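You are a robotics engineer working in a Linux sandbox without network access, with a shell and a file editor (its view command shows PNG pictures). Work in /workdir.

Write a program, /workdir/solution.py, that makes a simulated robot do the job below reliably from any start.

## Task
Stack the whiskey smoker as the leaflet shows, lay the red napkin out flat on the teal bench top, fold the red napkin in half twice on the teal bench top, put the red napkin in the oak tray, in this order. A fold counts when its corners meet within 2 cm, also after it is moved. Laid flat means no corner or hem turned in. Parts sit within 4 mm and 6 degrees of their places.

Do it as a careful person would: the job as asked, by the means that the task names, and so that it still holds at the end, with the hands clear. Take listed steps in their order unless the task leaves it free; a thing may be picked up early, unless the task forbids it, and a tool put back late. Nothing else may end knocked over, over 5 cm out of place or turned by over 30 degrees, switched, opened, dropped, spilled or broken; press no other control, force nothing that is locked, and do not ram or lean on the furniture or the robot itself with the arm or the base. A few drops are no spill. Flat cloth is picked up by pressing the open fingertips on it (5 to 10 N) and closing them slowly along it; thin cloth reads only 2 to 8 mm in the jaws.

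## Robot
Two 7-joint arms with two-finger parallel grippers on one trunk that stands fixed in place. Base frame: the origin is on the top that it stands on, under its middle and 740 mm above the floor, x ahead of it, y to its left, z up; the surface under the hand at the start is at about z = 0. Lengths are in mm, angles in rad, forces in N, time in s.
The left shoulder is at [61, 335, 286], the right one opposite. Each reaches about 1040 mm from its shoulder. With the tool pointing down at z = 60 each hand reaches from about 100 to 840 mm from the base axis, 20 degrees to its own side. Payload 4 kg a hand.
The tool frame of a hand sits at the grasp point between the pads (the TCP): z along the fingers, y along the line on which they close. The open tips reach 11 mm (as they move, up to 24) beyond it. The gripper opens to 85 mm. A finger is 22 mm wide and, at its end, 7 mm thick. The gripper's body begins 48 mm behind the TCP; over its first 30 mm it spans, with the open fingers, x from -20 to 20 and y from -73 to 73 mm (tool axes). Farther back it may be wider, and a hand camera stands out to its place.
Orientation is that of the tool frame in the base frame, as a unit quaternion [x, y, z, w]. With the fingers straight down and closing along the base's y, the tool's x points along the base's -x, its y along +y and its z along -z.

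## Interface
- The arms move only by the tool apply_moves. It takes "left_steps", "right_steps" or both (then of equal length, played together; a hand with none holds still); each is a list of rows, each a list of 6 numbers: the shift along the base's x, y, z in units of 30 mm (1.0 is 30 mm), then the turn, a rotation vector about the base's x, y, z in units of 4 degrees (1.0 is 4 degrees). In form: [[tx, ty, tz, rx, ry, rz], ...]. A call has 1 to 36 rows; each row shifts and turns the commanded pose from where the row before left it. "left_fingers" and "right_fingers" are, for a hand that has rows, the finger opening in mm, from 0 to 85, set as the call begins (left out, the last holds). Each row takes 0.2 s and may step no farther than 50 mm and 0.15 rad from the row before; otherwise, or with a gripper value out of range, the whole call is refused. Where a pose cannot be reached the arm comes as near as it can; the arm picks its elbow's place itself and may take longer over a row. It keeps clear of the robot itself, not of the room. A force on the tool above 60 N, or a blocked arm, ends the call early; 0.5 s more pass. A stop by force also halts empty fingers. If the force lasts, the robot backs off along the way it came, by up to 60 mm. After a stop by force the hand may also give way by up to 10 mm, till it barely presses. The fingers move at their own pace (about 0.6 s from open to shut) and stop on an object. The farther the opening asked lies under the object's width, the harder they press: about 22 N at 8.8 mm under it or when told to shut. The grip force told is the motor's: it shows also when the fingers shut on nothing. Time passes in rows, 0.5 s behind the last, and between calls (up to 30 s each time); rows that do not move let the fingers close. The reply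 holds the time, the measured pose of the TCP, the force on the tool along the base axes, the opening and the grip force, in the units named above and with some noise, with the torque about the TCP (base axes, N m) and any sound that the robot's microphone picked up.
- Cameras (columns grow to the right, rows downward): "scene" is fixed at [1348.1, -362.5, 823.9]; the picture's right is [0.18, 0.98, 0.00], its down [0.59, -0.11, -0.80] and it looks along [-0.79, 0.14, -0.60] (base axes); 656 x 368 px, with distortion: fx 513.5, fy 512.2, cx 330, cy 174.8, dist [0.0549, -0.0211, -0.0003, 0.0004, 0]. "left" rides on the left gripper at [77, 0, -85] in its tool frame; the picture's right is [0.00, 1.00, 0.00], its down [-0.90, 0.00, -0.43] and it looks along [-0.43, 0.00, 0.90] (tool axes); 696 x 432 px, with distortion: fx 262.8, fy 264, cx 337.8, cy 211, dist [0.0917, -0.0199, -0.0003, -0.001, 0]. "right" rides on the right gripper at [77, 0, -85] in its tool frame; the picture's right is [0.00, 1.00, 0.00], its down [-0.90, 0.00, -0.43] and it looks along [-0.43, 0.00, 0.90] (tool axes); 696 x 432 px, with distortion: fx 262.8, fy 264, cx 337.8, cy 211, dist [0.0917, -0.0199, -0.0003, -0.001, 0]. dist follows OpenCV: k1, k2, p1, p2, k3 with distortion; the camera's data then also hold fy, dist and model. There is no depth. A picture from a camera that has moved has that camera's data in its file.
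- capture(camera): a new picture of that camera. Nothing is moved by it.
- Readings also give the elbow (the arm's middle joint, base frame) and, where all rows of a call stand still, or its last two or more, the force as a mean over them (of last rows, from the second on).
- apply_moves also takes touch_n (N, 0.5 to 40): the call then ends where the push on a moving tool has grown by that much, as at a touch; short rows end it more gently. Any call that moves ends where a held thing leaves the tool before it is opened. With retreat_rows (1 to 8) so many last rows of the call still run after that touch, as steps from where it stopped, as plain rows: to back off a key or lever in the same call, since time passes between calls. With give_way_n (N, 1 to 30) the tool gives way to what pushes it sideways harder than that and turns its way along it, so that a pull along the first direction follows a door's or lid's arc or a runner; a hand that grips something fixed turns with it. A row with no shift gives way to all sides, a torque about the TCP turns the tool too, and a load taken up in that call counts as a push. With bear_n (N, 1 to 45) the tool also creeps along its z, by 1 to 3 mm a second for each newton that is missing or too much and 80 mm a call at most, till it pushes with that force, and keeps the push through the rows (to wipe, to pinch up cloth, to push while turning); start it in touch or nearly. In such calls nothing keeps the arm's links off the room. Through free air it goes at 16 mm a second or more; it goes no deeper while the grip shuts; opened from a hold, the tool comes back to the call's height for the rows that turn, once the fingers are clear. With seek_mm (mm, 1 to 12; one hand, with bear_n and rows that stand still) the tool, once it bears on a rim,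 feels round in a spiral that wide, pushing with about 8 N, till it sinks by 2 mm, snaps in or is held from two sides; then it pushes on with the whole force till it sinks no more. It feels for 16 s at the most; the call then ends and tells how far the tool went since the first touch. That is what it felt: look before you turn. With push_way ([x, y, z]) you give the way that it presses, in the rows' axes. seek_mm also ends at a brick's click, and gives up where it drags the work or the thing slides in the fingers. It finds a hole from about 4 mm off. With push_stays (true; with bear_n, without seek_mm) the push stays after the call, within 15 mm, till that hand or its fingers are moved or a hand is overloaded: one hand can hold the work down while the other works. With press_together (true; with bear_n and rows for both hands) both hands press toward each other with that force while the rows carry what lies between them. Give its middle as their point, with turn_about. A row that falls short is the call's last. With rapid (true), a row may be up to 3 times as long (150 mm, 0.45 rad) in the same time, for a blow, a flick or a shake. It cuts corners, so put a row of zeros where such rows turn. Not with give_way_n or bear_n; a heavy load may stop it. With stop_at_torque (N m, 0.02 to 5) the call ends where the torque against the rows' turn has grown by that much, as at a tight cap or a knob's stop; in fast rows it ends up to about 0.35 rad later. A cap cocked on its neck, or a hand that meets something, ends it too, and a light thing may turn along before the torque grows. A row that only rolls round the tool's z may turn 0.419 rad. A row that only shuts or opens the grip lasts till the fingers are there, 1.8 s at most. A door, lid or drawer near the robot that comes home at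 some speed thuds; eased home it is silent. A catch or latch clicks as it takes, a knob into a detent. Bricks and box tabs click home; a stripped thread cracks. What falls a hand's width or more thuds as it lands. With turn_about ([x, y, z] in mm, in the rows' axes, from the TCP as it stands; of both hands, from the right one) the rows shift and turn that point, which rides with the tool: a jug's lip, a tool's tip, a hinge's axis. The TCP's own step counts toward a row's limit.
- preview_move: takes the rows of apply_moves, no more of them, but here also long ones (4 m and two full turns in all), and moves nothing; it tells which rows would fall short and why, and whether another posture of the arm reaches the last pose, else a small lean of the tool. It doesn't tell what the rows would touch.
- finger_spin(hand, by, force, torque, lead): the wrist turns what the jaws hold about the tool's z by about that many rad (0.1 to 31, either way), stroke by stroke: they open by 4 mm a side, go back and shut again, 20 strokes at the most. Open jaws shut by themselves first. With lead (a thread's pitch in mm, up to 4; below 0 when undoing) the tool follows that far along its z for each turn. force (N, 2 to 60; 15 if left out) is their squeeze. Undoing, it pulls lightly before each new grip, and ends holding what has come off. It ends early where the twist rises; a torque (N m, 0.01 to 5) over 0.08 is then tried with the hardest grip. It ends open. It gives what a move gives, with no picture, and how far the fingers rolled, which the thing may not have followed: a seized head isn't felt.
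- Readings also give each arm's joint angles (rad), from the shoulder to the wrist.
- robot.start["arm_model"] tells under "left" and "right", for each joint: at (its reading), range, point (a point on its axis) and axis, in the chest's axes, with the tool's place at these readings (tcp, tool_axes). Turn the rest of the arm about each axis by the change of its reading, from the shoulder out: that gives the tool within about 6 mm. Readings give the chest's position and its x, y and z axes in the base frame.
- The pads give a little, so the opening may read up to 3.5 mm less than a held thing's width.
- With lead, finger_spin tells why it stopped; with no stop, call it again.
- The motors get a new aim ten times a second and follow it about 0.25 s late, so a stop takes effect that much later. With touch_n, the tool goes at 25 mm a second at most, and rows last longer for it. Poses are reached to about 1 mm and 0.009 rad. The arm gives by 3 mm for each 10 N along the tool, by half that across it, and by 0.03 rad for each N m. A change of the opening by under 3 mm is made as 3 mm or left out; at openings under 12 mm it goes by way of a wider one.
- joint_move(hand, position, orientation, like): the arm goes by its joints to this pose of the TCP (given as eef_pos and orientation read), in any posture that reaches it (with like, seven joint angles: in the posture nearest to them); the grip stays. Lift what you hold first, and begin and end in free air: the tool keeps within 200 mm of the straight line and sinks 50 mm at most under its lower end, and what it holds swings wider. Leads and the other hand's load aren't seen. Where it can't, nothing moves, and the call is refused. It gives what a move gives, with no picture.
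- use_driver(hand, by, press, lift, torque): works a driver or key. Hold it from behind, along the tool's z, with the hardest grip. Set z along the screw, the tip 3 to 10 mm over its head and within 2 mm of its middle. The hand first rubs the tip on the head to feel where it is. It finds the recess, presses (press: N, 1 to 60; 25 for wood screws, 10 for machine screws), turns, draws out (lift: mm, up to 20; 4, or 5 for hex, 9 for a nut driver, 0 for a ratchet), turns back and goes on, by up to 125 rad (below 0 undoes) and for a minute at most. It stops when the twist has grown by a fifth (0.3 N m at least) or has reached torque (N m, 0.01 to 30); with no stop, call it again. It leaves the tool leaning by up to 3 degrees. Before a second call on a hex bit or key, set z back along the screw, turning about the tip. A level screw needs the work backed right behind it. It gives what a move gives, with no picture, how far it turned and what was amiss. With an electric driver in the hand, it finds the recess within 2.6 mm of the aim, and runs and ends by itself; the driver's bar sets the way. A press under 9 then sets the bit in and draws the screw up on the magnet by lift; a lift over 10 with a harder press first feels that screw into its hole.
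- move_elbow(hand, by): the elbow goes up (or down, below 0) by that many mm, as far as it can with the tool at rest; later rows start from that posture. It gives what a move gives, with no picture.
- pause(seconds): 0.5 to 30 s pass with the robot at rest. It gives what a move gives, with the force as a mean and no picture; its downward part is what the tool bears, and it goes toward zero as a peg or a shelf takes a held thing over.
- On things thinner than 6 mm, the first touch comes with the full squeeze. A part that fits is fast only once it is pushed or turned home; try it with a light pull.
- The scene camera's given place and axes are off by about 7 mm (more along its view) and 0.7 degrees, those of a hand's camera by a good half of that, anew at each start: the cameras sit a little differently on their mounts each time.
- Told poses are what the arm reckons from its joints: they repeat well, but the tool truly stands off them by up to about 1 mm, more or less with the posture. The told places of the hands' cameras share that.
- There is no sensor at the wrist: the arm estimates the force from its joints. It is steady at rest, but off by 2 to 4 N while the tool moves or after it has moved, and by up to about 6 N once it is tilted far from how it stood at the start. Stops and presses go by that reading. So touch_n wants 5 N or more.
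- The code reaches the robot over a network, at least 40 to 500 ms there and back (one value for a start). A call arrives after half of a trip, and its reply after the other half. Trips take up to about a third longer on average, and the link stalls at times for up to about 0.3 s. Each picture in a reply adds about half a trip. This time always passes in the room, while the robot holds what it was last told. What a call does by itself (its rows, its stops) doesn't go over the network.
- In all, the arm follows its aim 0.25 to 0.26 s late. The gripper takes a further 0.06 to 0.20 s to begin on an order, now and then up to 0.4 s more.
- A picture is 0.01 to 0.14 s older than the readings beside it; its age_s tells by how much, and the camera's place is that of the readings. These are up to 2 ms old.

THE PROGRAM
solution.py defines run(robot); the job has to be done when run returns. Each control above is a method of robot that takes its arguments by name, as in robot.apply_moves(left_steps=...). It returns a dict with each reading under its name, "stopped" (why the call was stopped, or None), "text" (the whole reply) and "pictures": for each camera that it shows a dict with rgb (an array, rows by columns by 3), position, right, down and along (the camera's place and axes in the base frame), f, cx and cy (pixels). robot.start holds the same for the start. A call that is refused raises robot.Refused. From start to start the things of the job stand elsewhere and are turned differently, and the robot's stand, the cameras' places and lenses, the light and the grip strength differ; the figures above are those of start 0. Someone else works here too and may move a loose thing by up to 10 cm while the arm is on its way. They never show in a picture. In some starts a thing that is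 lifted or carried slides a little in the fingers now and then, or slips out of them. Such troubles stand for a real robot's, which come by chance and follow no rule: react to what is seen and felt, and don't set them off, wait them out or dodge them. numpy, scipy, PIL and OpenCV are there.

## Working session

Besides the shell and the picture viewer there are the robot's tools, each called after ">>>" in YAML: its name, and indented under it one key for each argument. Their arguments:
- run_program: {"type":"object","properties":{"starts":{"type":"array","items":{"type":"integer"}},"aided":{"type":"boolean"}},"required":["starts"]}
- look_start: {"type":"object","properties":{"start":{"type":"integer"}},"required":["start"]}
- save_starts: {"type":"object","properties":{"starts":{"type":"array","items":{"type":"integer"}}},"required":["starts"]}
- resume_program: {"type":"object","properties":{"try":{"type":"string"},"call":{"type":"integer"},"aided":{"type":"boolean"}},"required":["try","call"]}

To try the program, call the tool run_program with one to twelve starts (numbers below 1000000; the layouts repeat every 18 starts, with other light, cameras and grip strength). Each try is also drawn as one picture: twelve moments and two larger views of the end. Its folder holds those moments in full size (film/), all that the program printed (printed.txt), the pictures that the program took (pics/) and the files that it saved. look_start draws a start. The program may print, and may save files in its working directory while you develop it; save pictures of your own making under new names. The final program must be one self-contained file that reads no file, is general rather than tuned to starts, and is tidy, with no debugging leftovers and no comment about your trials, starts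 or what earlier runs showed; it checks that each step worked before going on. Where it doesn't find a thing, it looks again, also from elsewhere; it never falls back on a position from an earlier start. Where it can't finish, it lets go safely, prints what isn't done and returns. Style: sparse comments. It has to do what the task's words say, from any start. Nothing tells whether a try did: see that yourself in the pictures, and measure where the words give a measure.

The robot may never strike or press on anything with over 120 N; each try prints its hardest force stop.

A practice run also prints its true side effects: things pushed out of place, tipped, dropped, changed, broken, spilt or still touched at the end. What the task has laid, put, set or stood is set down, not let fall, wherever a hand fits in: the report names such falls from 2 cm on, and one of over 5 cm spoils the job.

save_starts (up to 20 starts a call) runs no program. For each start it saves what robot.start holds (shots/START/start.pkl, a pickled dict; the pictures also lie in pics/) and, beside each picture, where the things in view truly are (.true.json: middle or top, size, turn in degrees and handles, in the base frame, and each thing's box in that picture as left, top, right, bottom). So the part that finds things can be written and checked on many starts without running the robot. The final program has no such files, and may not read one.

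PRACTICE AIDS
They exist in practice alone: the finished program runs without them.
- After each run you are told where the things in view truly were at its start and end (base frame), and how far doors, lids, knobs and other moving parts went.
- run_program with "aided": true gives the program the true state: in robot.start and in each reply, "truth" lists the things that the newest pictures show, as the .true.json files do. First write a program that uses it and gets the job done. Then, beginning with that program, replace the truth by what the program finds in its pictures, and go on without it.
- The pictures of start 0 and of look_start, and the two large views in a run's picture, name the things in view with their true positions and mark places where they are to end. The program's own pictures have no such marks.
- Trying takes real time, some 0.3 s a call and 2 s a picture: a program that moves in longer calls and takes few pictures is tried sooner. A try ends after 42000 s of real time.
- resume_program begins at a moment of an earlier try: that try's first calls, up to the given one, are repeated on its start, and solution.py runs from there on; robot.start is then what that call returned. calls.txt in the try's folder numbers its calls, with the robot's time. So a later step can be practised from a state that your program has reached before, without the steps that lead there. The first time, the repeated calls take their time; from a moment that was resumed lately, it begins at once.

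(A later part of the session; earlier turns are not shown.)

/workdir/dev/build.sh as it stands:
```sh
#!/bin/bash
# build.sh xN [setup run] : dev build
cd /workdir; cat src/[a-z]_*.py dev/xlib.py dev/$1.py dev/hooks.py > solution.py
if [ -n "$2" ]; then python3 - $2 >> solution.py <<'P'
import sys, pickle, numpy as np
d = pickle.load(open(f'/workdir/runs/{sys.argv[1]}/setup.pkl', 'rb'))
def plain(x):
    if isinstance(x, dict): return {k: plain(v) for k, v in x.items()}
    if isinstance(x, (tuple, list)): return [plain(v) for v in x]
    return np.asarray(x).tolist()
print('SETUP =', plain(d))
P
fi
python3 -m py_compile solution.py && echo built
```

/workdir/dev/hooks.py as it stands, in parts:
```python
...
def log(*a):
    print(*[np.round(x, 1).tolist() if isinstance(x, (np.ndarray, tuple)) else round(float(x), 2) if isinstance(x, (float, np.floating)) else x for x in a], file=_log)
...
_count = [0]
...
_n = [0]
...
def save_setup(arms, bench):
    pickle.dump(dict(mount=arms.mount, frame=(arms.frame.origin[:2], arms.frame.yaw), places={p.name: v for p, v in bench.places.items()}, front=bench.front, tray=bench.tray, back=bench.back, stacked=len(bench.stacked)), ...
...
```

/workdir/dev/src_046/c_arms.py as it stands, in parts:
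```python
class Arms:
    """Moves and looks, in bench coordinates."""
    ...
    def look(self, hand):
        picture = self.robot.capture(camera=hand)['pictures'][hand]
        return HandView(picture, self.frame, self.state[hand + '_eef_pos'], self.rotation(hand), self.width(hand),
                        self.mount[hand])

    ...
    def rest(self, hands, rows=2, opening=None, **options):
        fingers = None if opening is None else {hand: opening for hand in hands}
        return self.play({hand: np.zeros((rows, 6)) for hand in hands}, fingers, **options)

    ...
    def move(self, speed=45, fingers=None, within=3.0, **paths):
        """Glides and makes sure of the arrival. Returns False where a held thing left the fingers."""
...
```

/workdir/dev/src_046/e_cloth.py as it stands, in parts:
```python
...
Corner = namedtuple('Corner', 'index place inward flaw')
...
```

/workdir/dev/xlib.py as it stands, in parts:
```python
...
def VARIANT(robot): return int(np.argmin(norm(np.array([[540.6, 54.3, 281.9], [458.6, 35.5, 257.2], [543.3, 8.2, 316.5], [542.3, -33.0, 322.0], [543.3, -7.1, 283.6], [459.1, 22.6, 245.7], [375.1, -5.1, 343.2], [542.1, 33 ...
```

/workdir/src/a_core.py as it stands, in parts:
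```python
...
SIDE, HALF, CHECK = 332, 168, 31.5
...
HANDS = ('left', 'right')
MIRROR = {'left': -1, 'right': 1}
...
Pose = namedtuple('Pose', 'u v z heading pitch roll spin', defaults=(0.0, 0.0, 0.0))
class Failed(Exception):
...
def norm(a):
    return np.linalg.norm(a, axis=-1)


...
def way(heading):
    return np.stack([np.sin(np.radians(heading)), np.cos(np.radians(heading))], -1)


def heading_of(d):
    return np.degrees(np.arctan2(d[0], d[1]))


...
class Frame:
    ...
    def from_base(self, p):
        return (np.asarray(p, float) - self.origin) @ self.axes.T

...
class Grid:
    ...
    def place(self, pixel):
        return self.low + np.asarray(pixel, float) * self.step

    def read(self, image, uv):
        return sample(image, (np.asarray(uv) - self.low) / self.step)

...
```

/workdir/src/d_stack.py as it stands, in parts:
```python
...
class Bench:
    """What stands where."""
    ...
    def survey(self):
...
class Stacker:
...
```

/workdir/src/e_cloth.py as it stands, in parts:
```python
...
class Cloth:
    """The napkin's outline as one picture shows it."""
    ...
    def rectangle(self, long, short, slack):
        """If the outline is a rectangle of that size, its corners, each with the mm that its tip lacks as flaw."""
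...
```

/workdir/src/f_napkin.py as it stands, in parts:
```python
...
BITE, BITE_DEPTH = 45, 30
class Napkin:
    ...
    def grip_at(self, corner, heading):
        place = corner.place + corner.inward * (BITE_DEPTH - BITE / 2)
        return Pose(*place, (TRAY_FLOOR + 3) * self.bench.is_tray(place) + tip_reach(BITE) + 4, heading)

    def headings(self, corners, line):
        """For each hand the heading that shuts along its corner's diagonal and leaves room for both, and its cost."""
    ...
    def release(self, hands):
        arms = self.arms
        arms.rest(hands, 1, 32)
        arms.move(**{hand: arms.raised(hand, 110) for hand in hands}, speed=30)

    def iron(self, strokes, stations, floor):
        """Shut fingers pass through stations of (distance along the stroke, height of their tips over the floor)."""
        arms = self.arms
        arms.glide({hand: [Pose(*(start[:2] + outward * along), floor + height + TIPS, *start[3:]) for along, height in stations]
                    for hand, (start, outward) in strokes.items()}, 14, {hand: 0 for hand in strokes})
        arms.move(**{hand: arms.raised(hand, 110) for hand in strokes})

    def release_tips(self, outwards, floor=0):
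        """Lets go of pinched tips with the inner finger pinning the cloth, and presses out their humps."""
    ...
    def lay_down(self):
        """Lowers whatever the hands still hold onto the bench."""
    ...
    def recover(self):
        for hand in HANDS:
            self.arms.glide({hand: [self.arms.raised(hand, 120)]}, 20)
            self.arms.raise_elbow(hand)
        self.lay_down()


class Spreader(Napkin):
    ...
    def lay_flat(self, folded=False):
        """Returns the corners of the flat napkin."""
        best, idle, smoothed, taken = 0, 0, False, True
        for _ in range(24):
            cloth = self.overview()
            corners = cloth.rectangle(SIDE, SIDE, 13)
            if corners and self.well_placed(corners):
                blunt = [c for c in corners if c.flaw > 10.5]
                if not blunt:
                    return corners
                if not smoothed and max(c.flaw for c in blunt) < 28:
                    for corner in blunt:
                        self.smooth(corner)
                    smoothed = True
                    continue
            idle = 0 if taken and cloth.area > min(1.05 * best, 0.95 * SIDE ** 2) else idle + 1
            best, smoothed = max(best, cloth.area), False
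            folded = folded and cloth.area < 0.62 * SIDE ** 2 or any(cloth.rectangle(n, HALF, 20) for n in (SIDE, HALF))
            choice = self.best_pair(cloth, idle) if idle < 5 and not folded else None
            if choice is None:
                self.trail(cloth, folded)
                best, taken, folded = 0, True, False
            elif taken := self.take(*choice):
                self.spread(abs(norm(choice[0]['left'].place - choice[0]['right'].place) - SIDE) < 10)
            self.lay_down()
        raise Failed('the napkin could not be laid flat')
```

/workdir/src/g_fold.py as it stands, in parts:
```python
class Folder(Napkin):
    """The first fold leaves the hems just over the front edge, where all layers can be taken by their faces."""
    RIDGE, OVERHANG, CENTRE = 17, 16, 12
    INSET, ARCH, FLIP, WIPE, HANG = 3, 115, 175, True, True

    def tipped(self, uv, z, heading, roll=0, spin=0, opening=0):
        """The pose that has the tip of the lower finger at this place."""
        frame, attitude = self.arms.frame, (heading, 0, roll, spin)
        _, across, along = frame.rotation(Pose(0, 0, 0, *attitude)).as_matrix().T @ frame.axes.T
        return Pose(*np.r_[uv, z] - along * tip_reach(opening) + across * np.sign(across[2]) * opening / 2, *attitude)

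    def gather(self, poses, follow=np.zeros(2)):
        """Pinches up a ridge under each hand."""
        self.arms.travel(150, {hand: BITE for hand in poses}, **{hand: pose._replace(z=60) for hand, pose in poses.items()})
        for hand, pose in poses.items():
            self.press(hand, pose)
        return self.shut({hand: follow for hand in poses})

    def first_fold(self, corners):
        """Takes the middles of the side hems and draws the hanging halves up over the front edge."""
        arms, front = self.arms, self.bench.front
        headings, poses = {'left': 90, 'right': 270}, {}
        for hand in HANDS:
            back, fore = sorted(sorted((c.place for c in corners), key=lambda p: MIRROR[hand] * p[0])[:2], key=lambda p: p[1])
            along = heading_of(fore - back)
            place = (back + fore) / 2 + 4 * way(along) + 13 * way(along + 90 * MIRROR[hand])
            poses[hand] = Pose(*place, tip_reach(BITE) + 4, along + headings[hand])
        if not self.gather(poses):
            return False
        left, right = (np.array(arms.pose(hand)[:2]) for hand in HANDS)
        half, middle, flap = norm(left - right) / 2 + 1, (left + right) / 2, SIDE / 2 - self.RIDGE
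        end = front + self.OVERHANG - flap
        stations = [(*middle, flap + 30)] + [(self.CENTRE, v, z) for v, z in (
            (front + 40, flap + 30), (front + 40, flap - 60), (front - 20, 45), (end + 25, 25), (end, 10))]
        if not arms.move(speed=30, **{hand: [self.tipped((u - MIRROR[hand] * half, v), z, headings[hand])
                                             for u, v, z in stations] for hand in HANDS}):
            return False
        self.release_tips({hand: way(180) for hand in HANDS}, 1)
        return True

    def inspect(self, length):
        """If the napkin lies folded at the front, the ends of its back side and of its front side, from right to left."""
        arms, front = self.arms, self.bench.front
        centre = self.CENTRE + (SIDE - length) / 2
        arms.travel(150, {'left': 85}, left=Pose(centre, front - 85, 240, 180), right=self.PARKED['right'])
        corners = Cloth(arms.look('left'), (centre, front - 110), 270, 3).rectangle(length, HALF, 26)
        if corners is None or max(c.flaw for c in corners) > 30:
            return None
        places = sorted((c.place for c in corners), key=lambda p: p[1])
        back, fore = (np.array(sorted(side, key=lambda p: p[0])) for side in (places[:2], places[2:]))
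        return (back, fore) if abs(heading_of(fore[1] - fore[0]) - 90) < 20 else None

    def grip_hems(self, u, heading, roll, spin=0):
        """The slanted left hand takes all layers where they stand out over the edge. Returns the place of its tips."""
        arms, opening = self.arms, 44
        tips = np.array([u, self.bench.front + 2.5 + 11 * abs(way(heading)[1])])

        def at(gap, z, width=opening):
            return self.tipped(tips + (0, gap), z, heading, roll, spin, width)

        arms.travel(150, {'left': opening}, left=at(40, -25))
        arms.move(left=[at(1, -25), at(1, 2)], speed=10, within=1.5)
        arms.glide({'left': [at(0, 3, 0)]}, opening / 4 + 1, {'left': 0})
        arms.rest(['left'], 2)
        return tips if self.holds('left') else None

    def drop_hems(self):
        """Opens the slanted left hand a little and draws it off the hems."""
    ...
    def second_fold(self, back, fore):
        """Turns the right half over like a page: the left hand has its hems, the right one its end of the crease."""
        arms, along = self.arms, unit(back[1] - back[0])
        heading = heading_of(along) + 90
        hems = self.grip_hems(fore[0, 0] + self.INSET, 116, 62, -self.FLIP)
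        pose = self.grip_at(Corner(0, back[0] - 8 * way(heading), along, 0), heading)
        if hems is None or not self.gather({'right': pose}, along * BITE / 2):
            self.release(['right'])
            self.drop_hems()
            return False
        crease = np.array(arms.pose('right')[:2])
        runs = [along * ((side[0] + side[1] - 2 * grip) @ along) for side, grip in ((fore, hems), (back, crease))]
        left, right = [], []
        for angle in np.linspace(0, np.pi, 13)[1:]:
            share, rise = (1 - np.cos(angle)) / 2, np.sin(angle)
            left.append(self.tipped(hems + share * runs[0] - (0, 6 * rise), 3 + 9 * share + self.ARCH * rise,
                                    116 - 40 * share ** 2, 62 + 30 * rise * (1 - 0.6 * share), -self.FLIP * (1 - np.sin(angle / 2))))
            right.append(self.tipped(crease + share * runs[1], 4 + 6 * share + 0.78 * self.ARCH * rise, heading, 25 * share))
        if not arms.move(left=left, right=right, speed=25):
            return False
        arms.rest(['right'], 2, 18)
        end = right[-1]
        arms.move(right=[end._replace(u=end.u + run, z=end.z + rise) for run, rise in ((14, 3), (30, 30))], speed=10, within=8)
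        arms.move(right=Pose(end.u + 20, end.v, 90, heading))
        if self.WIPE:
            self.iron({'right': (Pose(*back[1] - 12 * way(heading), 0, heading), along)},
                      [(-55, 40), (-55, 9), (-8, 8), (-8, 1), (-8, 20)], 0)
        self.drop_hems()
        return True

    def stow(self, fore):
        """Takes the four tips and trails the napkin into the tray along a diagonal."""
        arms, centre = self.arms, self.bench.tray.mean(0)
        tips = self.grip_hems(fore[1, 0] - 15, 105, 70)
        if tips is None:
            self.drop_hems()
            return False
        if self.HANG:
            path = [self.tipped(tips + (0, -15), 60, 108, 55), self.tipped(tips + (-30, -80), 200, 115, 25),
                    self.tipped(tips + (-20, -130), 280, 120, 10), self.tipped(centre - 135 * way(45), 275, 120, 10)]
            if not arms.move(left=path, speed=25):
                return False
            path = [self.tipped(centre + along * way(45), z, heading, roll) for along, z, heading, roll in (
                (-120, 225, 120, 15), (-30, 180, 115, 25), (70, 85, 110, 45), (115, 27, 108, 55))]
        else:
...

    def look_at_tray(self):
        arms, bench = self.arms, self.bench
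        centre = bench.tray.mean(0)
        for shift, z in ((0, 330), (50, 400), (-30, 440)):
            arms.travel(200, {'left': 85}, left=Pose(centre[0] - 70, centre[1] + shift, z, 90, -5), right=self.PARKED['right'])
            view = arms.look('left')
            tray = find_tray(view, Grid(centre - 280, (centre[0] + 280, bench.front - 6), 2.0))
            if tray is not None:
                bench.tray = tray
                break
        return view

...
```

```bash
cd /workdir && python3 - <<'P'
import re
p='src/g_fold.py'; s=open(p).read()
s=s.replace("""    RIDGE, OVERHANG, CENTRE = 17, 16, 12
    INSET, ARCH, FLIP, WIPE, HANG = 3, 115, 175, True, True
""","""    RIDGE, OVERHANG, CENTRE, ARCH, FLIP = 17, 14.5, 12, 115, 175
    INSET, DEPTH, SHORT, WIPE, RELEASE = 14, 30, 20, True, 0
""")
s=s.replace("place = (back + fore) / 2 + 4 * way(along) + 13 * way(along + 90 * MIRROR[hand])","place = (back + fore) / 2 + 13 * way(along + 90 * MIRROR[hand])")
old=s[s.index("        stations = [(*middle, flap + 30)]"):s.index("    def inspect(")]
new='''        slant = 30 if self.RELEASE else 0
        stations = [(*middle, flap + 30, 0)] + [(self.CENTRE, v, z, roll) for v, z, roll in (
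            (front + 40, flap + 30, 0), (front + 40, flap - 60, 0), (front - 20, 45, slant / 2), (end + 25, 25, slant),
            (end - 2 * bool(slant), 8 if slant else 10, slant))]
        if not arms.move(speed=30, **{hand: [self.tipped((u - MIRROR[hand] * half, v), z, headings[hand], MIRROR[hand] * roll)
                                             for u, v, z, roll in stations] for hand in HANDS}):
            return False
        if not self.RELEASE:
            self.release_tips({hand: way(180) for hand in HANDS}, 2)
            return True
        self.slip_off(HANDS, way(180))
        if self.RELEASE == 2:
            self.iron({hand: (Pose(self.CENTRE - MIRROR[hand] * half, end, 0, headings[hand]), way(180)) for hand in HANDS},
                      [(-12, 37), (-12, 15), (9, 15), (9, -1), (9, -1.5), (9, 9)], 1)
        return True

    def slip_off(self, hands, outward):
        """Opens slanted hands a little and draws them off the cloth."""
        arms = self.arms
        ends = {hand: arms.pose(hand) for hand in hands}
        arms.rest(hands, 2, 18)
        arms.move(speed=10, within=8, **{hand: [Pose(*end[:2] + outward * run, end.z + rise, *end[3:])
                                                for run, rise in ((14, 3), (30, 30))] for hand, end in ends.items()})
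        arms.move(**{hand: Pose(*end[:2] + outward * 20, 90, end.heading) for hand, end in ends.items()})

'''
s=s.replace(old,new)
old=s[s.index("        hems = self.grip_hems(fore[0, 0]"):s.index("    def look_at_tray(")]
new='''        hems = self.grip_hems(fore[0, 0] + self.INSET, 116, 62, -self.FLIP)
        pose = self.grip_at(Corner(0, back[0] - 8 * way(heading) + along * (self.DEPTH - 30), along, 0), heading)._replace(roll=-4)
        if hems is None or not self.gather({'right': pose}, along * BITE / 2):
            self.release(['right'])
            self.drop_hems()
            return False
        crease = np.array(arms.pose('right')[:2])
        runs = [along * ((side[0] + side[1] - 2 * grip) @ along - short)
                for side, grip, short in ((fore, hems, 4), (back, crease, self.SHORT))]
        left, right = [], []
        for angle in np.linspace(0, np.pi, 13)[1:]:
            share, rise = (1 - np.cos(angle)) / 2, np.sin(angle)
            left.append(self.tipped(hems + share * runs[0] - (0, 6 * rise + 4 * share), 3 + 9 * share + self.ARCH * rise,
                                    116 - 40 * share ** 2, 62 + 30 * rise * (1 - 0.6 * share), -self.FLIP * (1 - np.sin(angle / 2))))
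            right.append(self.tipped(crease + share * runs[1], 4 + 6 * share + 0.78 * self.ARCH * rise, heading, 25 * share))
        if not arms.move(left=left, right=right, speed=25):
            return False
        self.slip_off(['right'], along)
        if self.WIPE:
            self.iron({'right': (Pose(*back[1] - 12 * way(heading), 0, heading), along)},
                      [(-55, 40), (-55, 9), (-8, 8), (-8, 1), (-8, 20)], 0)
        self.drop_hems()
        return True

    def stow(self, fore):
        """Takes the four tips and trails the napkin into the tray along a diagonal."""
        arms, centre = self.arms, self.bench.tray.mean(0)
        tips = self.grip_hems(fore[1, 0] - 19, 97, 70)
        if tips is None:
            self.drop_hems()
            return False
        path = [self.tipped(tips + (5, -15), 60, 104, 50), self.tipped(tips + (20, -45), 100, 150, 15)]
        path += [self.tipped(centre + (-5, -3) + along * way(137), z, 180) for along, z in ((-100, 100), (0, 90), (64, 45), (90, 18))]
        if not arms.move(left=path, speed=25, within=8):
            return False
        arms.rest(['left'], 2, 16)
        pose = arms.pose('left')
        arms.move(left=[pose._replace(u=pose.u + 10, z=pose.z + 8), pose._replace(u=pose.u + 12, z=120)], speed=15, within=8)
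        return True

'''
s=s.replace(old,new)
old=s[s.index("        corners = Cloth(arms.look('left'), (centre, front - 110)"):s.index("    def grip_hems(")]
new='''        cloth = Cloth(arms.look('left'), (centre, front - 110), 270, 3)
        corners = cloth.rectangle(length, HALF, 26)
        if corners is None or max(c.flaw for c in corners) > 30:
            return None
        corners.sort(key=lambda c: c.place[1])
        back, fore = (np.array(sorted((c.place for c in side), key=lambda p: p[0])) for side in (corners[:2], corners[2:]))
        if length == SIDE:
            crease = sorted(corners[:2], key=lambda c: c.place[0])
            if (abs(norm(back[1] - back[0]) - SIDE) > 9 or abs(norm(fore[1] - fore[0]) - 334) > 8.5 or fore[0, 1] < front + 8
                    or np.abs(norm(fore - back) - 165).max() > 7.5 or max(c.flaw for c in crease) > 6.9):
                return None
        return (back, fore) if abs(heading_of(fore[1] - fore[0]) - 90) < 20 else None

'''
s=s.replace(old,new)
open(p,'w').write(s)
p='src/f_napkin.py'; s=open(p).read()
s=s.replace("max(c.flaw for c in blunt) < 28","max(c.flaw for c in blunt) < 19")
open(p,'w').write(s)
P
cat dev/xlib.py | head -40; sed -n 1,400p src/d_stack.py | grep -n "def \|^class "
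```

```text
def tips(arms, tag, hand='right'):
    v = arms.look(hand)
    for t in arms.robot.truth:
        if t['name'] == 'red napkin':
            c = arms.frame.from_base(t['own_corners']); log('RES', tag, np.round(c).astype(int).tolist(), 'top', t['top_z'], 'v', v.index); return c
def VARIANT(robot): return int(np.argmin(norm(np.array([[540.6, 54.3, 281.9], [458.6, 35.5, 257.2], [543.3, 8.2, 316.5], [542.3, -33.0, 322.0], [543.3, -7.1, 283.6], [459.1, 22.6, 245.7], [375.1, -5.1, 343.2], [542.1, 33.5, 314.0], [543.6, -6.2, 318.6], [538.4, 72.8, 309.6], [536.9, 85.5, 297.4], [538.6, 73.5, 331.0], [540.3, 52.3, 312.1], [457.8, 39.8, 248.7], [542.2, -40.6, 293.7], [539.9, 62.4, 287.0], [375.6, -17.0, 341.4], [458.9, 31.0, 255.9]]) - robot.start['left_eef_pos'])))
3:def find_front_edge(views, frame):
29:def find_tray(view, grid):
42:def hand_shape(opening):
52:class Bench:
55:    def __init__(self, arms):
60:    def hand_points(self, pose, opening):
64:    def room(self, pose, opening, skip=()):
75:    def is_tray(self, uv, margin=0):
78:    def is_top(self, uv, margin=0):
82:    def find_back(self, view):
95:    def survey(self):
121:    def calibrate(self, overview):
162:    def settle_frame(self, overview):
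184:class Stacker:
187:    def __init__(self, arms, bench):
191:    def stance(self, part, uv, foot, prefer=None):
205:    def opening(part):
208:    def search(self, part):
224:    def search_stack(self, part):
242:    def measure_top(self, pitch, as_seat=False):
262:    def pick(self, part):
287:    def set_down(self, pose, entry):
301:    def make_room(self):
306:        def pusher(centre, ahead, gap):
309:        def cost(aim):
334:    def holds(self, part):
337:    def tallest_on_way(self, part):
343:    def add(self, part):
374:    def run(self):
```

```bash
cd /workdir && cat src/b_parts.py src/d_stack.py
```

```text
# An edge is a circle on top of a wall; seat is the height of the part's foot in the stack.
Edge = namedtuple('Edge', 'kind radius top bottom')
Part = namedtuple('Part', 'name radius height seat grip_width grip_tips edges')
COASTER = Part('slate coaster', 58, 18, 0, 0, 0, (Edge('rim', 58, 16, 0), Edge('hole', 28.2, 18, 18)))
GLASS = Part('tasting glass', 30, 66, 11, 58, 30, (Edge('ring', 28, 66, 66),))
CHIMNEY = Part('smoker chimney', 31, 36, 69, 42, 18,
               (Edge('hole', 12.5, 36, 36), Edge('rim', 21, 36, 36), Edge('rim', 31, 14, 8)))
BASKET = Part('chip basket', 15, 24, 91, 30, 15.5, (Edge('rim', 15, 24, 24),))
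LID = Part('smoker lid', 22, 32, 105, 18, 20, (Edge('rim', 9, 32, 32), Edge('rim', 22, 15, 0)))
COASTER_RIM = COASTER._replace(edges=COASTER.edges[:1])
PARTS = (COASTER, GLASS, CHIMNEY, BASKET, LID)


def spot_part(view, part, grid):
    """The likeliest place of a part that stands on the bench, and how well it fits (0 to 1)."""
    rgb, seen = view.colours(grid.uv, {GLASS: 22, BASKET: 24}.get(part, 16))
    green, yellow = tints(rgb, seen)
    teal = is_teal(green, yellow) & seen
    r = part.radius
    if part is GLASS:
        pale = np.clip(-green / 0.05, 0, 1) * (seen & (green > -0.17) & (np.abs(yellow) < 0.06))
        clear = grid.ring_mean(teal & (green > -0.025), 42, 54)
        score = np.square(grid.ring_mean(pale, 0, 19) * np.clip(4 * (clear - 0.48), 0, 1))
    else:
        if part is COASTER:
            own = (green > -0.24) & (yellow < 0.025)
        else:
            own = (green > -0.42) & (yellow > (-0.04 if part is BASKET else 0.035))
        own &= seen & ~teal
        score = grid.ring_mean(own, 0.45 * r, 0.9 * r) + grid.ring_mean(teal, r + 4, r + 11) - 1
        if part is BASKET:
            score -= grid.ring_mean(~teal, r + 2, r + 6)
    best = np.unravel_index(np.argmax(score), grid.shape)
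    return grid.uv[best], score[best]


def edge_strength(view, centre, edge, heights, directions, offsets):
    """Strength of an edge along each direction, at each offset from its radius."""
    span = 2.6 if edge.kind == 'ring' else 0.7
    radii = edge.radius + offsets[:, None] + np.array([-span, 0, span])
    rgb, seen = view.colours(centre + directions[:, None] * radii.ravel()[:, None], heights[:, None])
    inner, middle, outer = np.moveaxis(np.log(rgb).reshape(len(directions), len(offsets), 3, 3), 2, 0)
    step = outer - inner
    if edge.kind == 'ring':
        shades = np.array([[1, 0, 0], [2.5, -2.5, 0]]).T
        strength = np.max((middle - (inner + outer) / 2) @ shades - 0.25 * np.abs(step @ shades), -1)
    elif edge.kind == 'hole':
        strength = step.mean(-1)
    else:
        strength = norm(step @ np.array([[1.5, -1.5, 0], [0, 0.7, -0.7], [0.25, 0.1, 0]]).T)
    return strength * seen.all(1)[:, None]


def fit_part(view, part, guess, foot=0.0, reach=6.0, scales=(1.0,)):
    """The exact place of a part near guess, and the share of its edges that agree."""
    around = way(np.arange(0, 360, 5))
    centre, eye = np.array(guess, float), view.eye
    for span, step in ((reach, 0.5), (2.0, 0.25)):
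        offsets = np.arange(-1.5 * span - 6, 1.5 * span + 6.01, 0.25)
        rays, radii, strengths = [], [], []
        for edge in part.edges:
            points = centre + around * edge.radius
            heights = foot + np.where(((eye[:2] - points) * around).sum(1) > 0, edge.bottom, edge.top)
            shown = np.ones(len(around), bool)
            for other in part.edges:
                if other.top > edge.top + 3:
                    rise = (foot + other.top - heights) / (eye[2] - heights)
                    shown &= norm(points + (eye[:2] - points) * rise[:, None] - centre) > other.radius + 2
            rays.append(around[shown])
            radii.append(np.full(shown.sum(), edge.radius))
            strengths.append(edge_strength(view, centre, edge, heights[shown], around[shown], offsets))
        rays, radii, strengths = np.concatenate(rays), np.concatenate(radii), np.concatenate(strengths)
        rows = np.arange(len(rays))
        votes = strengths / (np.abs(strengths).max(1, keepdims=True) + 0.04)
        shifts = Grid((-span, -span), (span + 0.01, span + 0.01), step).uv.reshape(-1, 2)
        trials = np.concatenate([at_height(shifts, scale - 1) for scale in scales])
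        slopes = np.c_[rays, radii]
        index = np.int32(np.round((trials @ slopes.T - offsets[0]) / 0.25))
        best = trials[np.argmax(votes[rows, index].sum(1))]
        start, centre = centre, centre + best[:2]
    peaks = np.where(np.abs(offsets - (slopes @ best)[:, None]) <= 1.5, strengths, -1).argmax(1)
    before, top, after = (strengths[rows, peaks + k] for k in (-1, 0, 1))
    good = (top > 0.025) & (top >= before) & (top >= after)
    if good.sum() < 12:
        return centre, 0.0
    found = offsets[peaks] + 0.125 * (before - after) / np.minimum(before - 2 * top + after, -1e-6)
    fit = least_squares(lambda x: np.r_[slopes[good] @ x - found[good], 10 * (x[2] - best[2])], best,
                        loss='cauchy', f_scale=0.4)
    return start + fit.x[:2], np.sum(np.abs(fit.fun[:-1]) < 0.8) / len(rays)


def fit_mount(views, places, known=False):
    """The error of a camera's mount (mm and degrees, tool axes), from parts seen from several sides."""
    mount = np.zeros(6)
    parts = list(places)
    centres = np.array([places[p] for p in parts])
    for rough in (True, False):
        sights = []
        for view in views:
            view.remount(mount)
            for i, part in enumerate(parts):
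                if norm(view.eye[:2] - centres[i]) < 1.1 * (view.eye[2] - part.height):
                    if rough:
                        around = Grid(centres[i] - part.radius - 50, centres[i] + part.radius + 50, 2.0)
                        guess, score = spot_part(view, part, around)
                        if score < 0.55 or norm(guess - centres[i]) > 35:
                            continue
                        centre, share = fit_part(view, part, guess, reach=10, scales=np.arange(0.92, 1.09, 0.02))
                    else:
                        centre, share = fit_part(view, part, centres[i], reach=3)
                    if share > 0.5:
                        sights.append((view, i, view.project(at_height(centre, part.height))))

        def misses(x):
            for view in views:
                view.remount(x[:6])
            found = x[6:].reshape(-1, 2)
            off = [(view.hit(pixel, parts[i].height) - found[i]) * 200 / (view.eye[2] - parts[i].height + 50)
                   for view, i, pixel in sights]
            return np.r_[np.ravel(off), x[:3] / 25, x[3:6] / 2, (found - centres).ravel() / (2 if known else 200)]

        fit = least_squares(misses, np.r_[mount, centres.ravel()], loss='soft_l1', f_scale=0.3, x_scale='jac')
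        mount, centres = fit.x[:6], fit.x[6:].reshape(-1, 2)
    error = np.percentile(np.abs(fit.fun[:2 * len(sights)]), 80) if len(sights) >= 4 else np.inf
    return mount, dict(zip(parts, centres)), error


def find_front_edge(views, frame):
    """The bench's long edge beyond the work, as a frame whose v = 0 lies on it."""
    grid = Grid((-1000, -200), (700, 1100), 3.0)
    teal, other = np.zeros((2,) + grid.shape, bool)
    for view in views:
        rgb, seen = view.colours(grid.uv, 0)
        mask = is_teal(*tints(rgb, seen))
        teal |= seen & mask
        other |= seen & ~mask
    top = largest(grid.grow(grid.grow(teal, -9), 9))
    points = outline(top)
    corners = grid.place(cv2.approxPolyDP(cv2.convexHull(points), 4, True)[:, 0])
    points = grid.place(points[grid.grow(other & ~teal, 6)[points[:, 1], points[:, 0]]])
    middle, best = grid.uv[top].mean(0), np.zeros((0, 2))
    for a, b in zip(corners, np.roll(corners, 1, 0)):
        normal = unit(np.array([b[1] - a[1], a[0] - b[0]]))
        on_edge = points[np.abs((points - a) @ normal) < 12]
        if ((a - middle) @ normal) * (middle @ normal) > 0 and len(on_edge) > len(best):
            best = on_edge
    if len(best) < 100:
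        return None
    line = cv2.fitLine(np.float32(best), cv2.DIST_HUBER, 0, 0.01, 0.01).ravel()
    normal = np.array([line[1], -line[0]]) * np.sign((line[2:] - middle) @ [line[1], -line[0]])
    return Frame(frame.to_base(at_height(line[2:] + 3 * normal, 0))[:2], frame.yaw + heading_of(normal))


def find_tray(view, grid):
    """Corners of the tray's rim."""
    rgb, seen = view.colours(grid.uv, TRAY_RIM)
    green, yellow = tints(rgb, seen)
    wood = seen & ~is_teal(green, yellow) & (redness(green, yellow) < 0.2) & (yellow > 0.0)
    labels, count = ndimage.label(ndimage.binary_fill_holes(grid.grow(grid.grow(wood, -4), 4)))
    for i in 1 + np.nonzero(np.bincount(labels.ravel())[1:] * grid.step ** 2 > 0.6 * TRAY_SIDE ** 2)[0]:
        box = cv2.minAreaRect(np.float32(grid.uv[grid.grow(grid.grow(labels == i, -30), 30)]))
        if np.all(np.abs(np.array(box[1]) - TRAY_SIDE) < 20):
            return np.float64(cv2.boxPoints((box[0], (TRAY_SIDE, TRAY_SIDE), box[2])))
    return None


def hand_shape(opening):
    """Points on the outside of the gripper and its camera, in tool axes."""
    tip, half = tip_reach(opening), opening / 2
    points = [(x * a, y * b, z) for a in (-1, 0, 1) for b in (-1, 1) for x, y, z in (
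        (11, half + 8, tip), (12, half + 15, tip - 36), (20, max(half + 31, 55), -30), (20, max(half + 31, 62), -70))]
    points += [(*d * 47, z) for d in way(np.arange(0, 360, 30)) for z in (-78, -140, -220)]
    points += [(x, y, z) for x in (60, 82, 105) for y in (-30, 0, 30) for z in (-66, -110)]
    return np.array(points, float)


class Bench:
    """What stands where."""

    def __init__(self, arms):
        self.arms = arms
        self.places, self.stacked = {}, [COASTER]
        self.front = self.tray = self.back = None

    def hand_points(self, pose, opening):
        frame = self.arms.frame
        return pose[:3] + frame.rotation(pose).apply(hand_shape(opening)) @ frame.axes.T

    def room(self, pose, opening, skip=()):
        """The least gap between a hand at this pose and the parts and the leaflet."""
        points = self.hand_points(pose, opening)
        gap = np.min(points[:, 1] - np.interp(points[:, 0], *self.back) + 0.36 * points[:, 2])
        for part in PARTS:
            if part not in skip:
                stacked = part in self.stacked
                beside = norm(points[:, :2] - self.places[COASTER if stacked else part]) - part.radius
                gap = min(gap, np.maximum(beside, points[:, 2] - part.height - part.seat * stacked).min())
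        return gap

    def is_tray(self, uv, margin=0):
        return np.all((uv > self.tray.min(0) - margin) & (uv < self.tray.max(0) + margin), -1)

    def is_top(self, uv, margin=0):
        """Whether these places are on the bench top, clear of the tray and the front edge."""
        return ~self.is_tray(uv, margin) & (uv[..., 1] < self.front - margin)

    def find_back(self, view):
        """For each u, how far forward the leaflet and other tall things stand."""
        grid = Grid((-600, -500), (170, -60), 2.0)
        rgb, seen = view.colours(grid.uv, 0)
        green, yellow = tints(rgb, seen)
        taken = seen & ~is_teal(green, yellow) & ~grid.grow(largest(seen & (redness(green, yellow) > 0.25)), 14)
        for part, place in self.places.items():
            for z in (0, part.height / 2, part.height):
                taken &= norm(grid.uv - view.hit(view.project(at_height(place, z)), 0)) > part.radius + 10
        taken = grid.grow(largest(grid.grow(taken, -8)), 12) & taken
        reach = np.where(taken, grid.uv[..., 1], -500).max(0)
        self.back = grid.uv[0, :, 0], ndimage.maximum_filter1d(reach, 11)

    def survey(self):
        arms = self.arms
        arms.glide({hand: [arms.raised(hand, 380)] for hand in HANDS}, fingers=dict(left=85, right=85))
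        arms.take_posture('left', Pose(80, 300, 400, 45))
        arms.take_posture('right', Pose(-290, 590, 400, 45))
        grid = Grid((-750, 150), (250, 950), 2.0)
        views, best = [], {}
        for pose in (Pose(-290, 590, 400, 45), Pose(-300, 520, 380, 45, 12), Pose(-400, 600, 380, 45, 5),
                     Pose(-200, 620, 360, 45), Pose(-300, 450, 380, 45, 12)):
            arms.move(right=pose)
            views.append(arms.look('right'))
            for part in PARTS:
                place, score = spot_part(views[-1], part, grid)
                share = fit_part(views[-1], part, place, reach=10, scales=(0.96, 1, 1.04))[1]
                if score > 0.55 and share > 0.3 and score > best.get(part, 0):
                    self.places[part], best[part] = place, score
            if len(self.places) == len(PARTS) and len(views) > 1:
                break
        else:
            raise Failed('not found: ' + ', '.join(part.name for part in PARTS if part not in self.places))
        self.calibrate(views[0])
        views[1].remount(arms.mount['right'])
        self.settle_frame(views[0])
        views[1].frame = arms.frame
        self.find_back(views[1])

    def calibrate(self, overview):
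        arms = self.arms
        views = [overview]
        for attempt in range(3):
            at = self.places[COASTER]
            for heading, z in ((70, 230), (70, 130), (170, 130), (260, 130)):
                arms.move(right=Pose(*at, z + 15 * attempt, arms.outward('right', at) + heading))
                views.append(arms.look('right'))
            mount, places, error = fit_mount(views, self.places)
            if error < 0.45:
                break
            arms.travel(300, right=Pose(*at, 380, arms.outward('right', at) + 180))
            views = [arms.look('right')]
            for part in PARTS:
                self.places[part] = spot_part(views[0], part, Grid(self.places[part] - 200, self.places[part] + 200, 2.0))[0]
        else:
            raise Failed('the right camera could not be calibrated')
        arms.mount['right'], self.places = mount, places
        overview.remount(mount)
        at = places[COASTER]
        toward = unit(arms.shoulder('left') - at)
        aside = at - 200 * toward + 170 * unit(arms.shoulder('right') - at)
        arms.travel(340, right=Pose(*aside, 340, arms.outward('right', aside) + 180))
        short = max(norm(arms.shoulder('left') - at) - 770, 0)
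        for attempt in range(3):
            views = []
            for gap, z, turn, pitch in ((150, 220, -70, 0), (110, 280, 0, 20), (90, 130, 0, 15), (150, 200, 60, 0)):
                spot = at + toward * (gap + short + 15 * attempt)
                arms.move(left=Pose(*spot, z, heading_of(toward) + turn, pitch))
                views.append(arms.look('left'))
            mount, _, error = fit_mount(views, places, known=True)
            if error < 1.0:
                break
            for part in PARTS:
                place, score = spot_part(views[1], part, Grid(places[part] - 170, places[part] + 170, 2.0))
                if score > 0.55 and norm(place - places[part]) > 25:
                    places[part] = place
        else:
            raise Failed('the left camera could not be calibrated')
        arms.mount['left'] = mount

    def settle_frame(self, overview):
        """Finds the front edge and the tray, and puts the origin where the napkin will lie flat."""
        arms, old = self.arms, self.arms.frame
        for shift in ((0, 0), (-60, 60), (60, 30)):
            arms.travel(330, left=Pose(110 + shift[0], 270 + shift[1], 400, 45, 5))
            view = arms.look('left')
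            frame = find_front_edge([overview, view], old)
            if frame is not None:
                view.frame = frame
                tray = find_tray(view, Grid((-700, -600), (900, -8), 2.0))
                view.frame = old
                if tray is not None:
                    break
        else:
            raise Failed('the bench or the tray was not found')
        origin = np.array([tray[:, 0].min() - 28 - HALF, -HALF - 22])
        arms.frame = Frame(frame.to_base(at_height(origin, 0))[:2], frame.yaw)
        self.tray, self.front = tray - origin, -origin[1]
        self.places = {part: arms.frame.from_base(old.to_base(at_height(place, 0)))[:2]
                       for part, place in self.places.items()}


class Stacker:
    hand = 'right'

    def __init__(self, arms, bench):
        self.arms, self.bench = arms, bench
        self.feet = dict.fromkeys(PARTS, 0)

    def stance(self, part, uv, foot, prefer=None):
        """The pose that grips a part there with the most room around the hand."""
        arms = self.arms
        outward = arms.outward(self.hand, uv)
        pitch = np.degrees(np.arcsin(np.clip((norm(uv - arms.shoulder(self.hand)) - 630) / 310, 0, 0.4)))
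        if prefer is not None:
            pitch = prefer.pitch
        z = foot + part.grip_tips + tip_reach(part.grip_width) * np.cos(np.radians(pitch)) + 0.19 * pitch
        skip = [part] + [p for p in self.bench.stacked if p.seat + p.height < foot + 15]
        poses = [Pose(*uv, z, outward + 180 + turn, pitch) for turn in range(-120, 121, 15)]
        return max(poses, key=lambda pose: min(self.bench.room(pose, self.opening(part), skip), 18)
                   - abs(pose.heading - outward - 180) / (30 if pitch < 3 else 8))

    @staticmethod
    def opening(part):
        return min(part.grip_width + 22, 85)

    def search(self, part):
        """Looks for a loose part from higher up, and from several sides if need be."""
        arms, last = self.arms, self.bench.places[part]
        for turn, z in ((180, 300), (90, 380), (270, 380)):
            spot = last + unit(arms.shoulder(self.hand) - last) * max(0, norm(last - arms.shoulder(self.hand)) - 560)
            arms.travel(200, right=Pose(*spot, z, arms.outward(self.hand, spot) + turn, 8), fingers={self.hand: 85})
            view = arms.look(self.hand)
            grid = Grid(last - z, last + z, 2.0)
            place, score = spot_part(view, part, grid)
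            place, share = fit_part(view, COASTER_RIM if part is COASTER else part, place, reach=10)
            if score > 0.55 and share > 0.35:
                self.bench.places[part], self.feet[part] = place, 0
                return
        if part is COASTER or not self.search_stack(part):
            raise Failed(f'the {part.name} was not found')

    def search_stack(self, part):
        """Looks from two sides for a part that has landed on the coaster or the stack."""
        arms, bench = self.arms, self.bench
        at, under, views, best = bench.places[COASTER], bench.stacked[-1], [], 0.45
        for turn in (130, 230):
            arms.travel(200, right=Pose(*at, part.seat + 170, arms.outward(self.hand, at) + turn))
            views.append(arms.look(self.hand))
        guesses = Grid(at - 84, at + 85, 14.0).uv.reshape(-1, 2)
        for foot in {0, 9, COASTER.height, part.seat, under.seat + under.height}:
            for guess in guesses[norm(guesses - at) < (90 if foot <= COASTER.height else 30)]:
                place, share = fit_part(views[0], part, guess, foot, reach=9)
                if share > best:
                    again, agreed = fit_part(views[1], part, place, foot)
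                    score = min(share, agreed) - norm(again - place) / 20
                    if score > best:
                        bench.places[part], self.feet[part], best = again, foot, score
        return best > 0.45

    def measure_top(self, pitch, as_seat=False):
        """Where the stack's uppermost part has its axis. The seat round the basket is the chimney's."""
        arms, bench = self.arms, self.bench
        top = bench.stacked[-1]
        shape = CHIMNEY._replace(edges=CHIMNEY.edges[1:]) if as_seat and top is BASKET else top
        for attempt in range(3):
            at = bench.places[COASTER]
            heading = arms.outward(self.hand, at) + 180 + (0, 50, -50)[attempt]
            arms.travel(top.seat + top.height + 70, right=Pose(*at, top.seat + top.height + 75, heading, pitch))
            view = arms.look(self.hand)
            base, share = fit_part(view, COASTER_RIM, at, reach=8)
            if share > 0.35:
                centre, share = fit_part(view, shape, base, shape.seat, reach=5)
                bench.places[COASTER] = base
                if share > 0.45:
                    return centre
            else:
                self.search(COASTER)
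        return None

    def pick(self, part):
        arms, bench = self.arms, self.bench
        clear = max(p.height + p.seat * (p in bench.stacked) for p in PARTS) + 50
        for _ in range(5):
            foot = self.feet[part]
            pose = self.stance(part, bench.places[part], foot)
            arms.travel(clear, right=pose._replace(z=foot + part.height + 65), fingers={self.hand: self.opening(part)})
            place, share = fit_part(arms.look(self.hand), part, bench.places[part], foot)
            if share < 0.45:
                self.search(part)
                continue
            bench.places[part] = place
            pose = pose._replace(u=place[0], v=place[1])
            arms.move(right=pose._replace(z=foot + part.height + 32))
            if arms.glide({self.hand: [pose]}, 10, touch_n=9) and arms.pose(self.hand).z > pose.z + 3:
                continue
            arms.move(right=pose, within=1.3)
            arms.rest([self.hand], 3, max(part.grip_width - 12, 0))
            if abs(arms.width(self.hand) - part.grip_width) < 4:
                held = arms.pose(self.hand)
                along = way(held.heading)
                return held, along * ((place - held[:2]) @ along)
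            arms.rest([self.hand], 2, self.opening(part))
        raise Failed(f'the {part.name} could not be picked up')

    def set_down(self, pose, entry):
        """Lowers the held part; where it lands on a rim up to entry higher, feels for the seat. True if it is seated."""
        arms = self.arms
        if not arms.move(right=pose._replace(z=pose.z + entry + 6), within=1.0):
            return False
        for _ in range(3):
            stopped = arms.glide({self.hand: [pose._replace(z=pose.z - 6)]}, 4, touch_n=7)
            if not stopped or arms.pose(self.hand).z < pose.z + 2.5:
                break
            if entry and arms.pose(self.hand).z < pose.z + entry + 4:
                arms.rest([self.hand], 2, bear_n=8, seek_mm=5, push_way=[0, 0, -1])
                break
        return -5 < arms.pose(self.hand).z - pose.z < 2.5

    def make_room(self):
        """Pushes the coaster, with the glass in it, out of the napkin's way."""
        arms, bench = self.arms, self.bench
        loose = [p for p in PARTS if p not in bench.stacked]

        def pusher(centre, ahead, gap):
            return Pose(*(centre - gap * ahead), tip_reach(50) + 6, heading_of(ahead))

        def cost(aim):
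            line, start = np.linspace(at, aim, 20)[4:], pusher(at, unit(aim - at), 76)
            gap = min(norm(line - bench.places[p]).min() - p.radius - COASTER.radius for p in loose)
            stay = min(norm(aim - bench.places[p]) - p.radius - COASTER.radius for p in loose)
            return (0.2 * norm(aim - at) + max(aim[0] + HALF + 160, 0) + 20 * max(10 - gap, 0) + max(45 - stay, 0)
                    + 20 * max(8 - bench.room(start, 50, bench.stacked), 0)
                    + 500 * (not arms.can_head(self.hand, aim, start.heading, 20)))

        for _ in range(3):
            at = bench.places[COASTER]
            if at[0] < -HALF - 130:
                return
            aim = min(Grid((-HALF - 190, -80), (-HALF - 138, bench.front - 72), 8.0).uv.reshape(-1, 2), key=cost)
            ahead = unit(aim - at)
            start = pusher(at, ahead, 76)
            arms.travel(150, {self.hand: 50}, right=start._replace(z=70))
            arms.glide({self.hand: [start]}, 10, touch_n=8)
            if arms.pose(self.hand).z < start.z + 6:
                arms.move(right=[pusher(aim, ahead, 63), pusher(aim, ahead, 80)], speed=10)
                bench.places[COASTER] = aim
            arms.move(right=arms.raised(self.hand, 150))
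            self.measure_top(0)
        if bench.places[COASTER][0] > -HALF - 110:
            raise Failed('the coaster could not be moved aside')

    def holds(self, part):
        return self.arms.width(self.hand) > part.grip_width - 4

    def tallest_on_way(self, part):
        bench = self.bench
        line = np.linspace(bench.places[part], bench.places[COASTER], 20)
        loose = [p.height for p in PARTS[len(bench.stacked) + 1:] if norm(line - bench.places[p]).min() < p.radius + 55]
        return max(loose + [p.seat + p.height for p in bench.stacked])

    def add(self, part):
        arms, bench = self.arms, self.bench
        under = bench.stacked[-1]
        entry = under.seat + under.height - part.seat
        for _ in range(5):
            aim = self.measure_top(self.stance(part, bench.places[part], 0).pitch, as_seat=True)
            if aim is None and not self.feet[part]:
                raise Failed(f'the {under.name} is not in its place')
            held, offset = self.pick(part)
            pose = self.stance(part, bench.places[COASTER] if aim is None else aim, part.seat, held)
            offset = way(pose.heading) * (offset @ way(held.heading))
            pose = Pose(*(pose[:2] - offset), held.z - self.feet[part] + part.seat, *pose[3:])
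            height = held.z - self.feet[part] + self.tallest_on_way(part) + 13
            if arms.travel(height, right=pose._replace(z=height)) and self.holds(part) and self.set_down(pose, entry):
                released = arms.pose(self.hand)
                arms.rest([self.hand], 2, self.opening(part))
                bench.stacked.append(part)
                centre = self.measure_top(0)
                if centre is not None and norm(centre - bench.places[COASTER]) < (4.5 if part is BASKET else 3.5):
                    return
                bench.stacked.pop()
                arms.move(right=released._replace(z=height + 30))
                arms.glide({self.hand: [released]}, 10, touch_n=9)
                arms.rest([self.hand], 3, max(part.grip_width - 12, 0))
            if self.holds(part) and arms.travel(height, right=held._replace(z=held.z + 25)):
                arms.glide({self.hand: [held._replace(z=held.z - 6)]}, 5, touch_n=7)
                arms.rest([self.hand], 2, self.opening(part))
            else:
                self.search(part)
        raise Failed(f'the {part.name} could not be seated')

    def run(self):
        for part in PARTS[1:]:
            self.add(part)
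            if part is GLASS:
                self.make_room()
```

```bash
cd /workdir && cat > dev/x20.py <<'P'
LIMIT = 700
_rect = Cloth.rectangle
def _r(s, *a):
    k = _rect(s, *a); log('box', a, k and [(np.round(c.place).tolist(), round(c.flaw)) for c in k]); return k
Cloth.rectangle = _r

def snap(arms, tag):
    p = arms.robot.capture(camera='scene')['pictures']['scene']; _n[0] += 1
    cv2.imwrite('scene%03d.png' % _n[0], p['rgb'][..., ::-1])
    for t in arms.robot.truth:
        if t['name'] == 'red napkin':
            c = arms.frame.from_base(t['own_corners']); log('RES', tag, np.round(c).astype(int).tolist(), 'top', t['top_z'], 'max %.0f' % cdist(c, c).max(), 's', _n[0])
            return cdist(c, c).max()

def after(cls, name):
    f = getattr(cls, name)
    def g(s, *a, **k):
        r = f(s, *a, **k); arms = getattr(s, 'arms', s)
        caller = sys._getframe(1).f_code.co_name
        if name == 'move' and caller not in ('first_fold', 'second_fold', 'stow'): return r
        if name in ('gather', 'iron') and caller != 'second_fold': return r
        snap(arms, caller if name == 'move' else name)
        if caller == 'second_fold' and name in ('move', 'gather', 'slip_off'): arms.look('right')
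        if name == 'grip_hems' or name == 'move' and 'left' in k: arms.look('left')
        return r
    setattr(cls, name, g)
for n in ('grip_hems', 'drop_hems', 'gather', 'iron', 'slip_off'): after(Folder, n)
after(Arms, 'move')

def vary(f, i):
    f.RELEASE = i % 3
    f.DEPTH = (30, 36)[i // 2 % 2]
    f.WIPE = i % 2 == 0
    log('VARIANT', i, f.RELEASE, f.DEPTH, int(f.WIPE))

def run(robot):
    np.random.seed(0)
    arms = Arms(robot); bench = Bench(arms); bench.survey()
    i = VARIANT(robot)
    Stacker(arms, bench).run(); save_setup(arms, bench); log('STACKED call', _count[0])
    s, f = Spreader(arms, bench), Folder(arms, bench)
    _ov = s.overview
    def ov():
        if arms.state['time'] > LIMIT - 150: raise Failed('dev time limit')
        return _ov()
    s.overview = ov
    again = False
    try:
        while True:
            try:
                k = s.lay_flat(again); again = True; log('FLAT call', _count[0])
                vary(f, i); i += 5
                ok = f.run(k); log('RUN', bool(ok)); print(int(bool(ok)), end=' ')
                if ok: print(round(snap(arms, 'end'))); return
                f.lay_down()
            except Blocked as e:
                log('BLOCKED', str(e)); s.recover()
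    except Failed as e:
        print(e); log('FAILED', str(e))
P
dev/build.sh x20
```

```text
built
```

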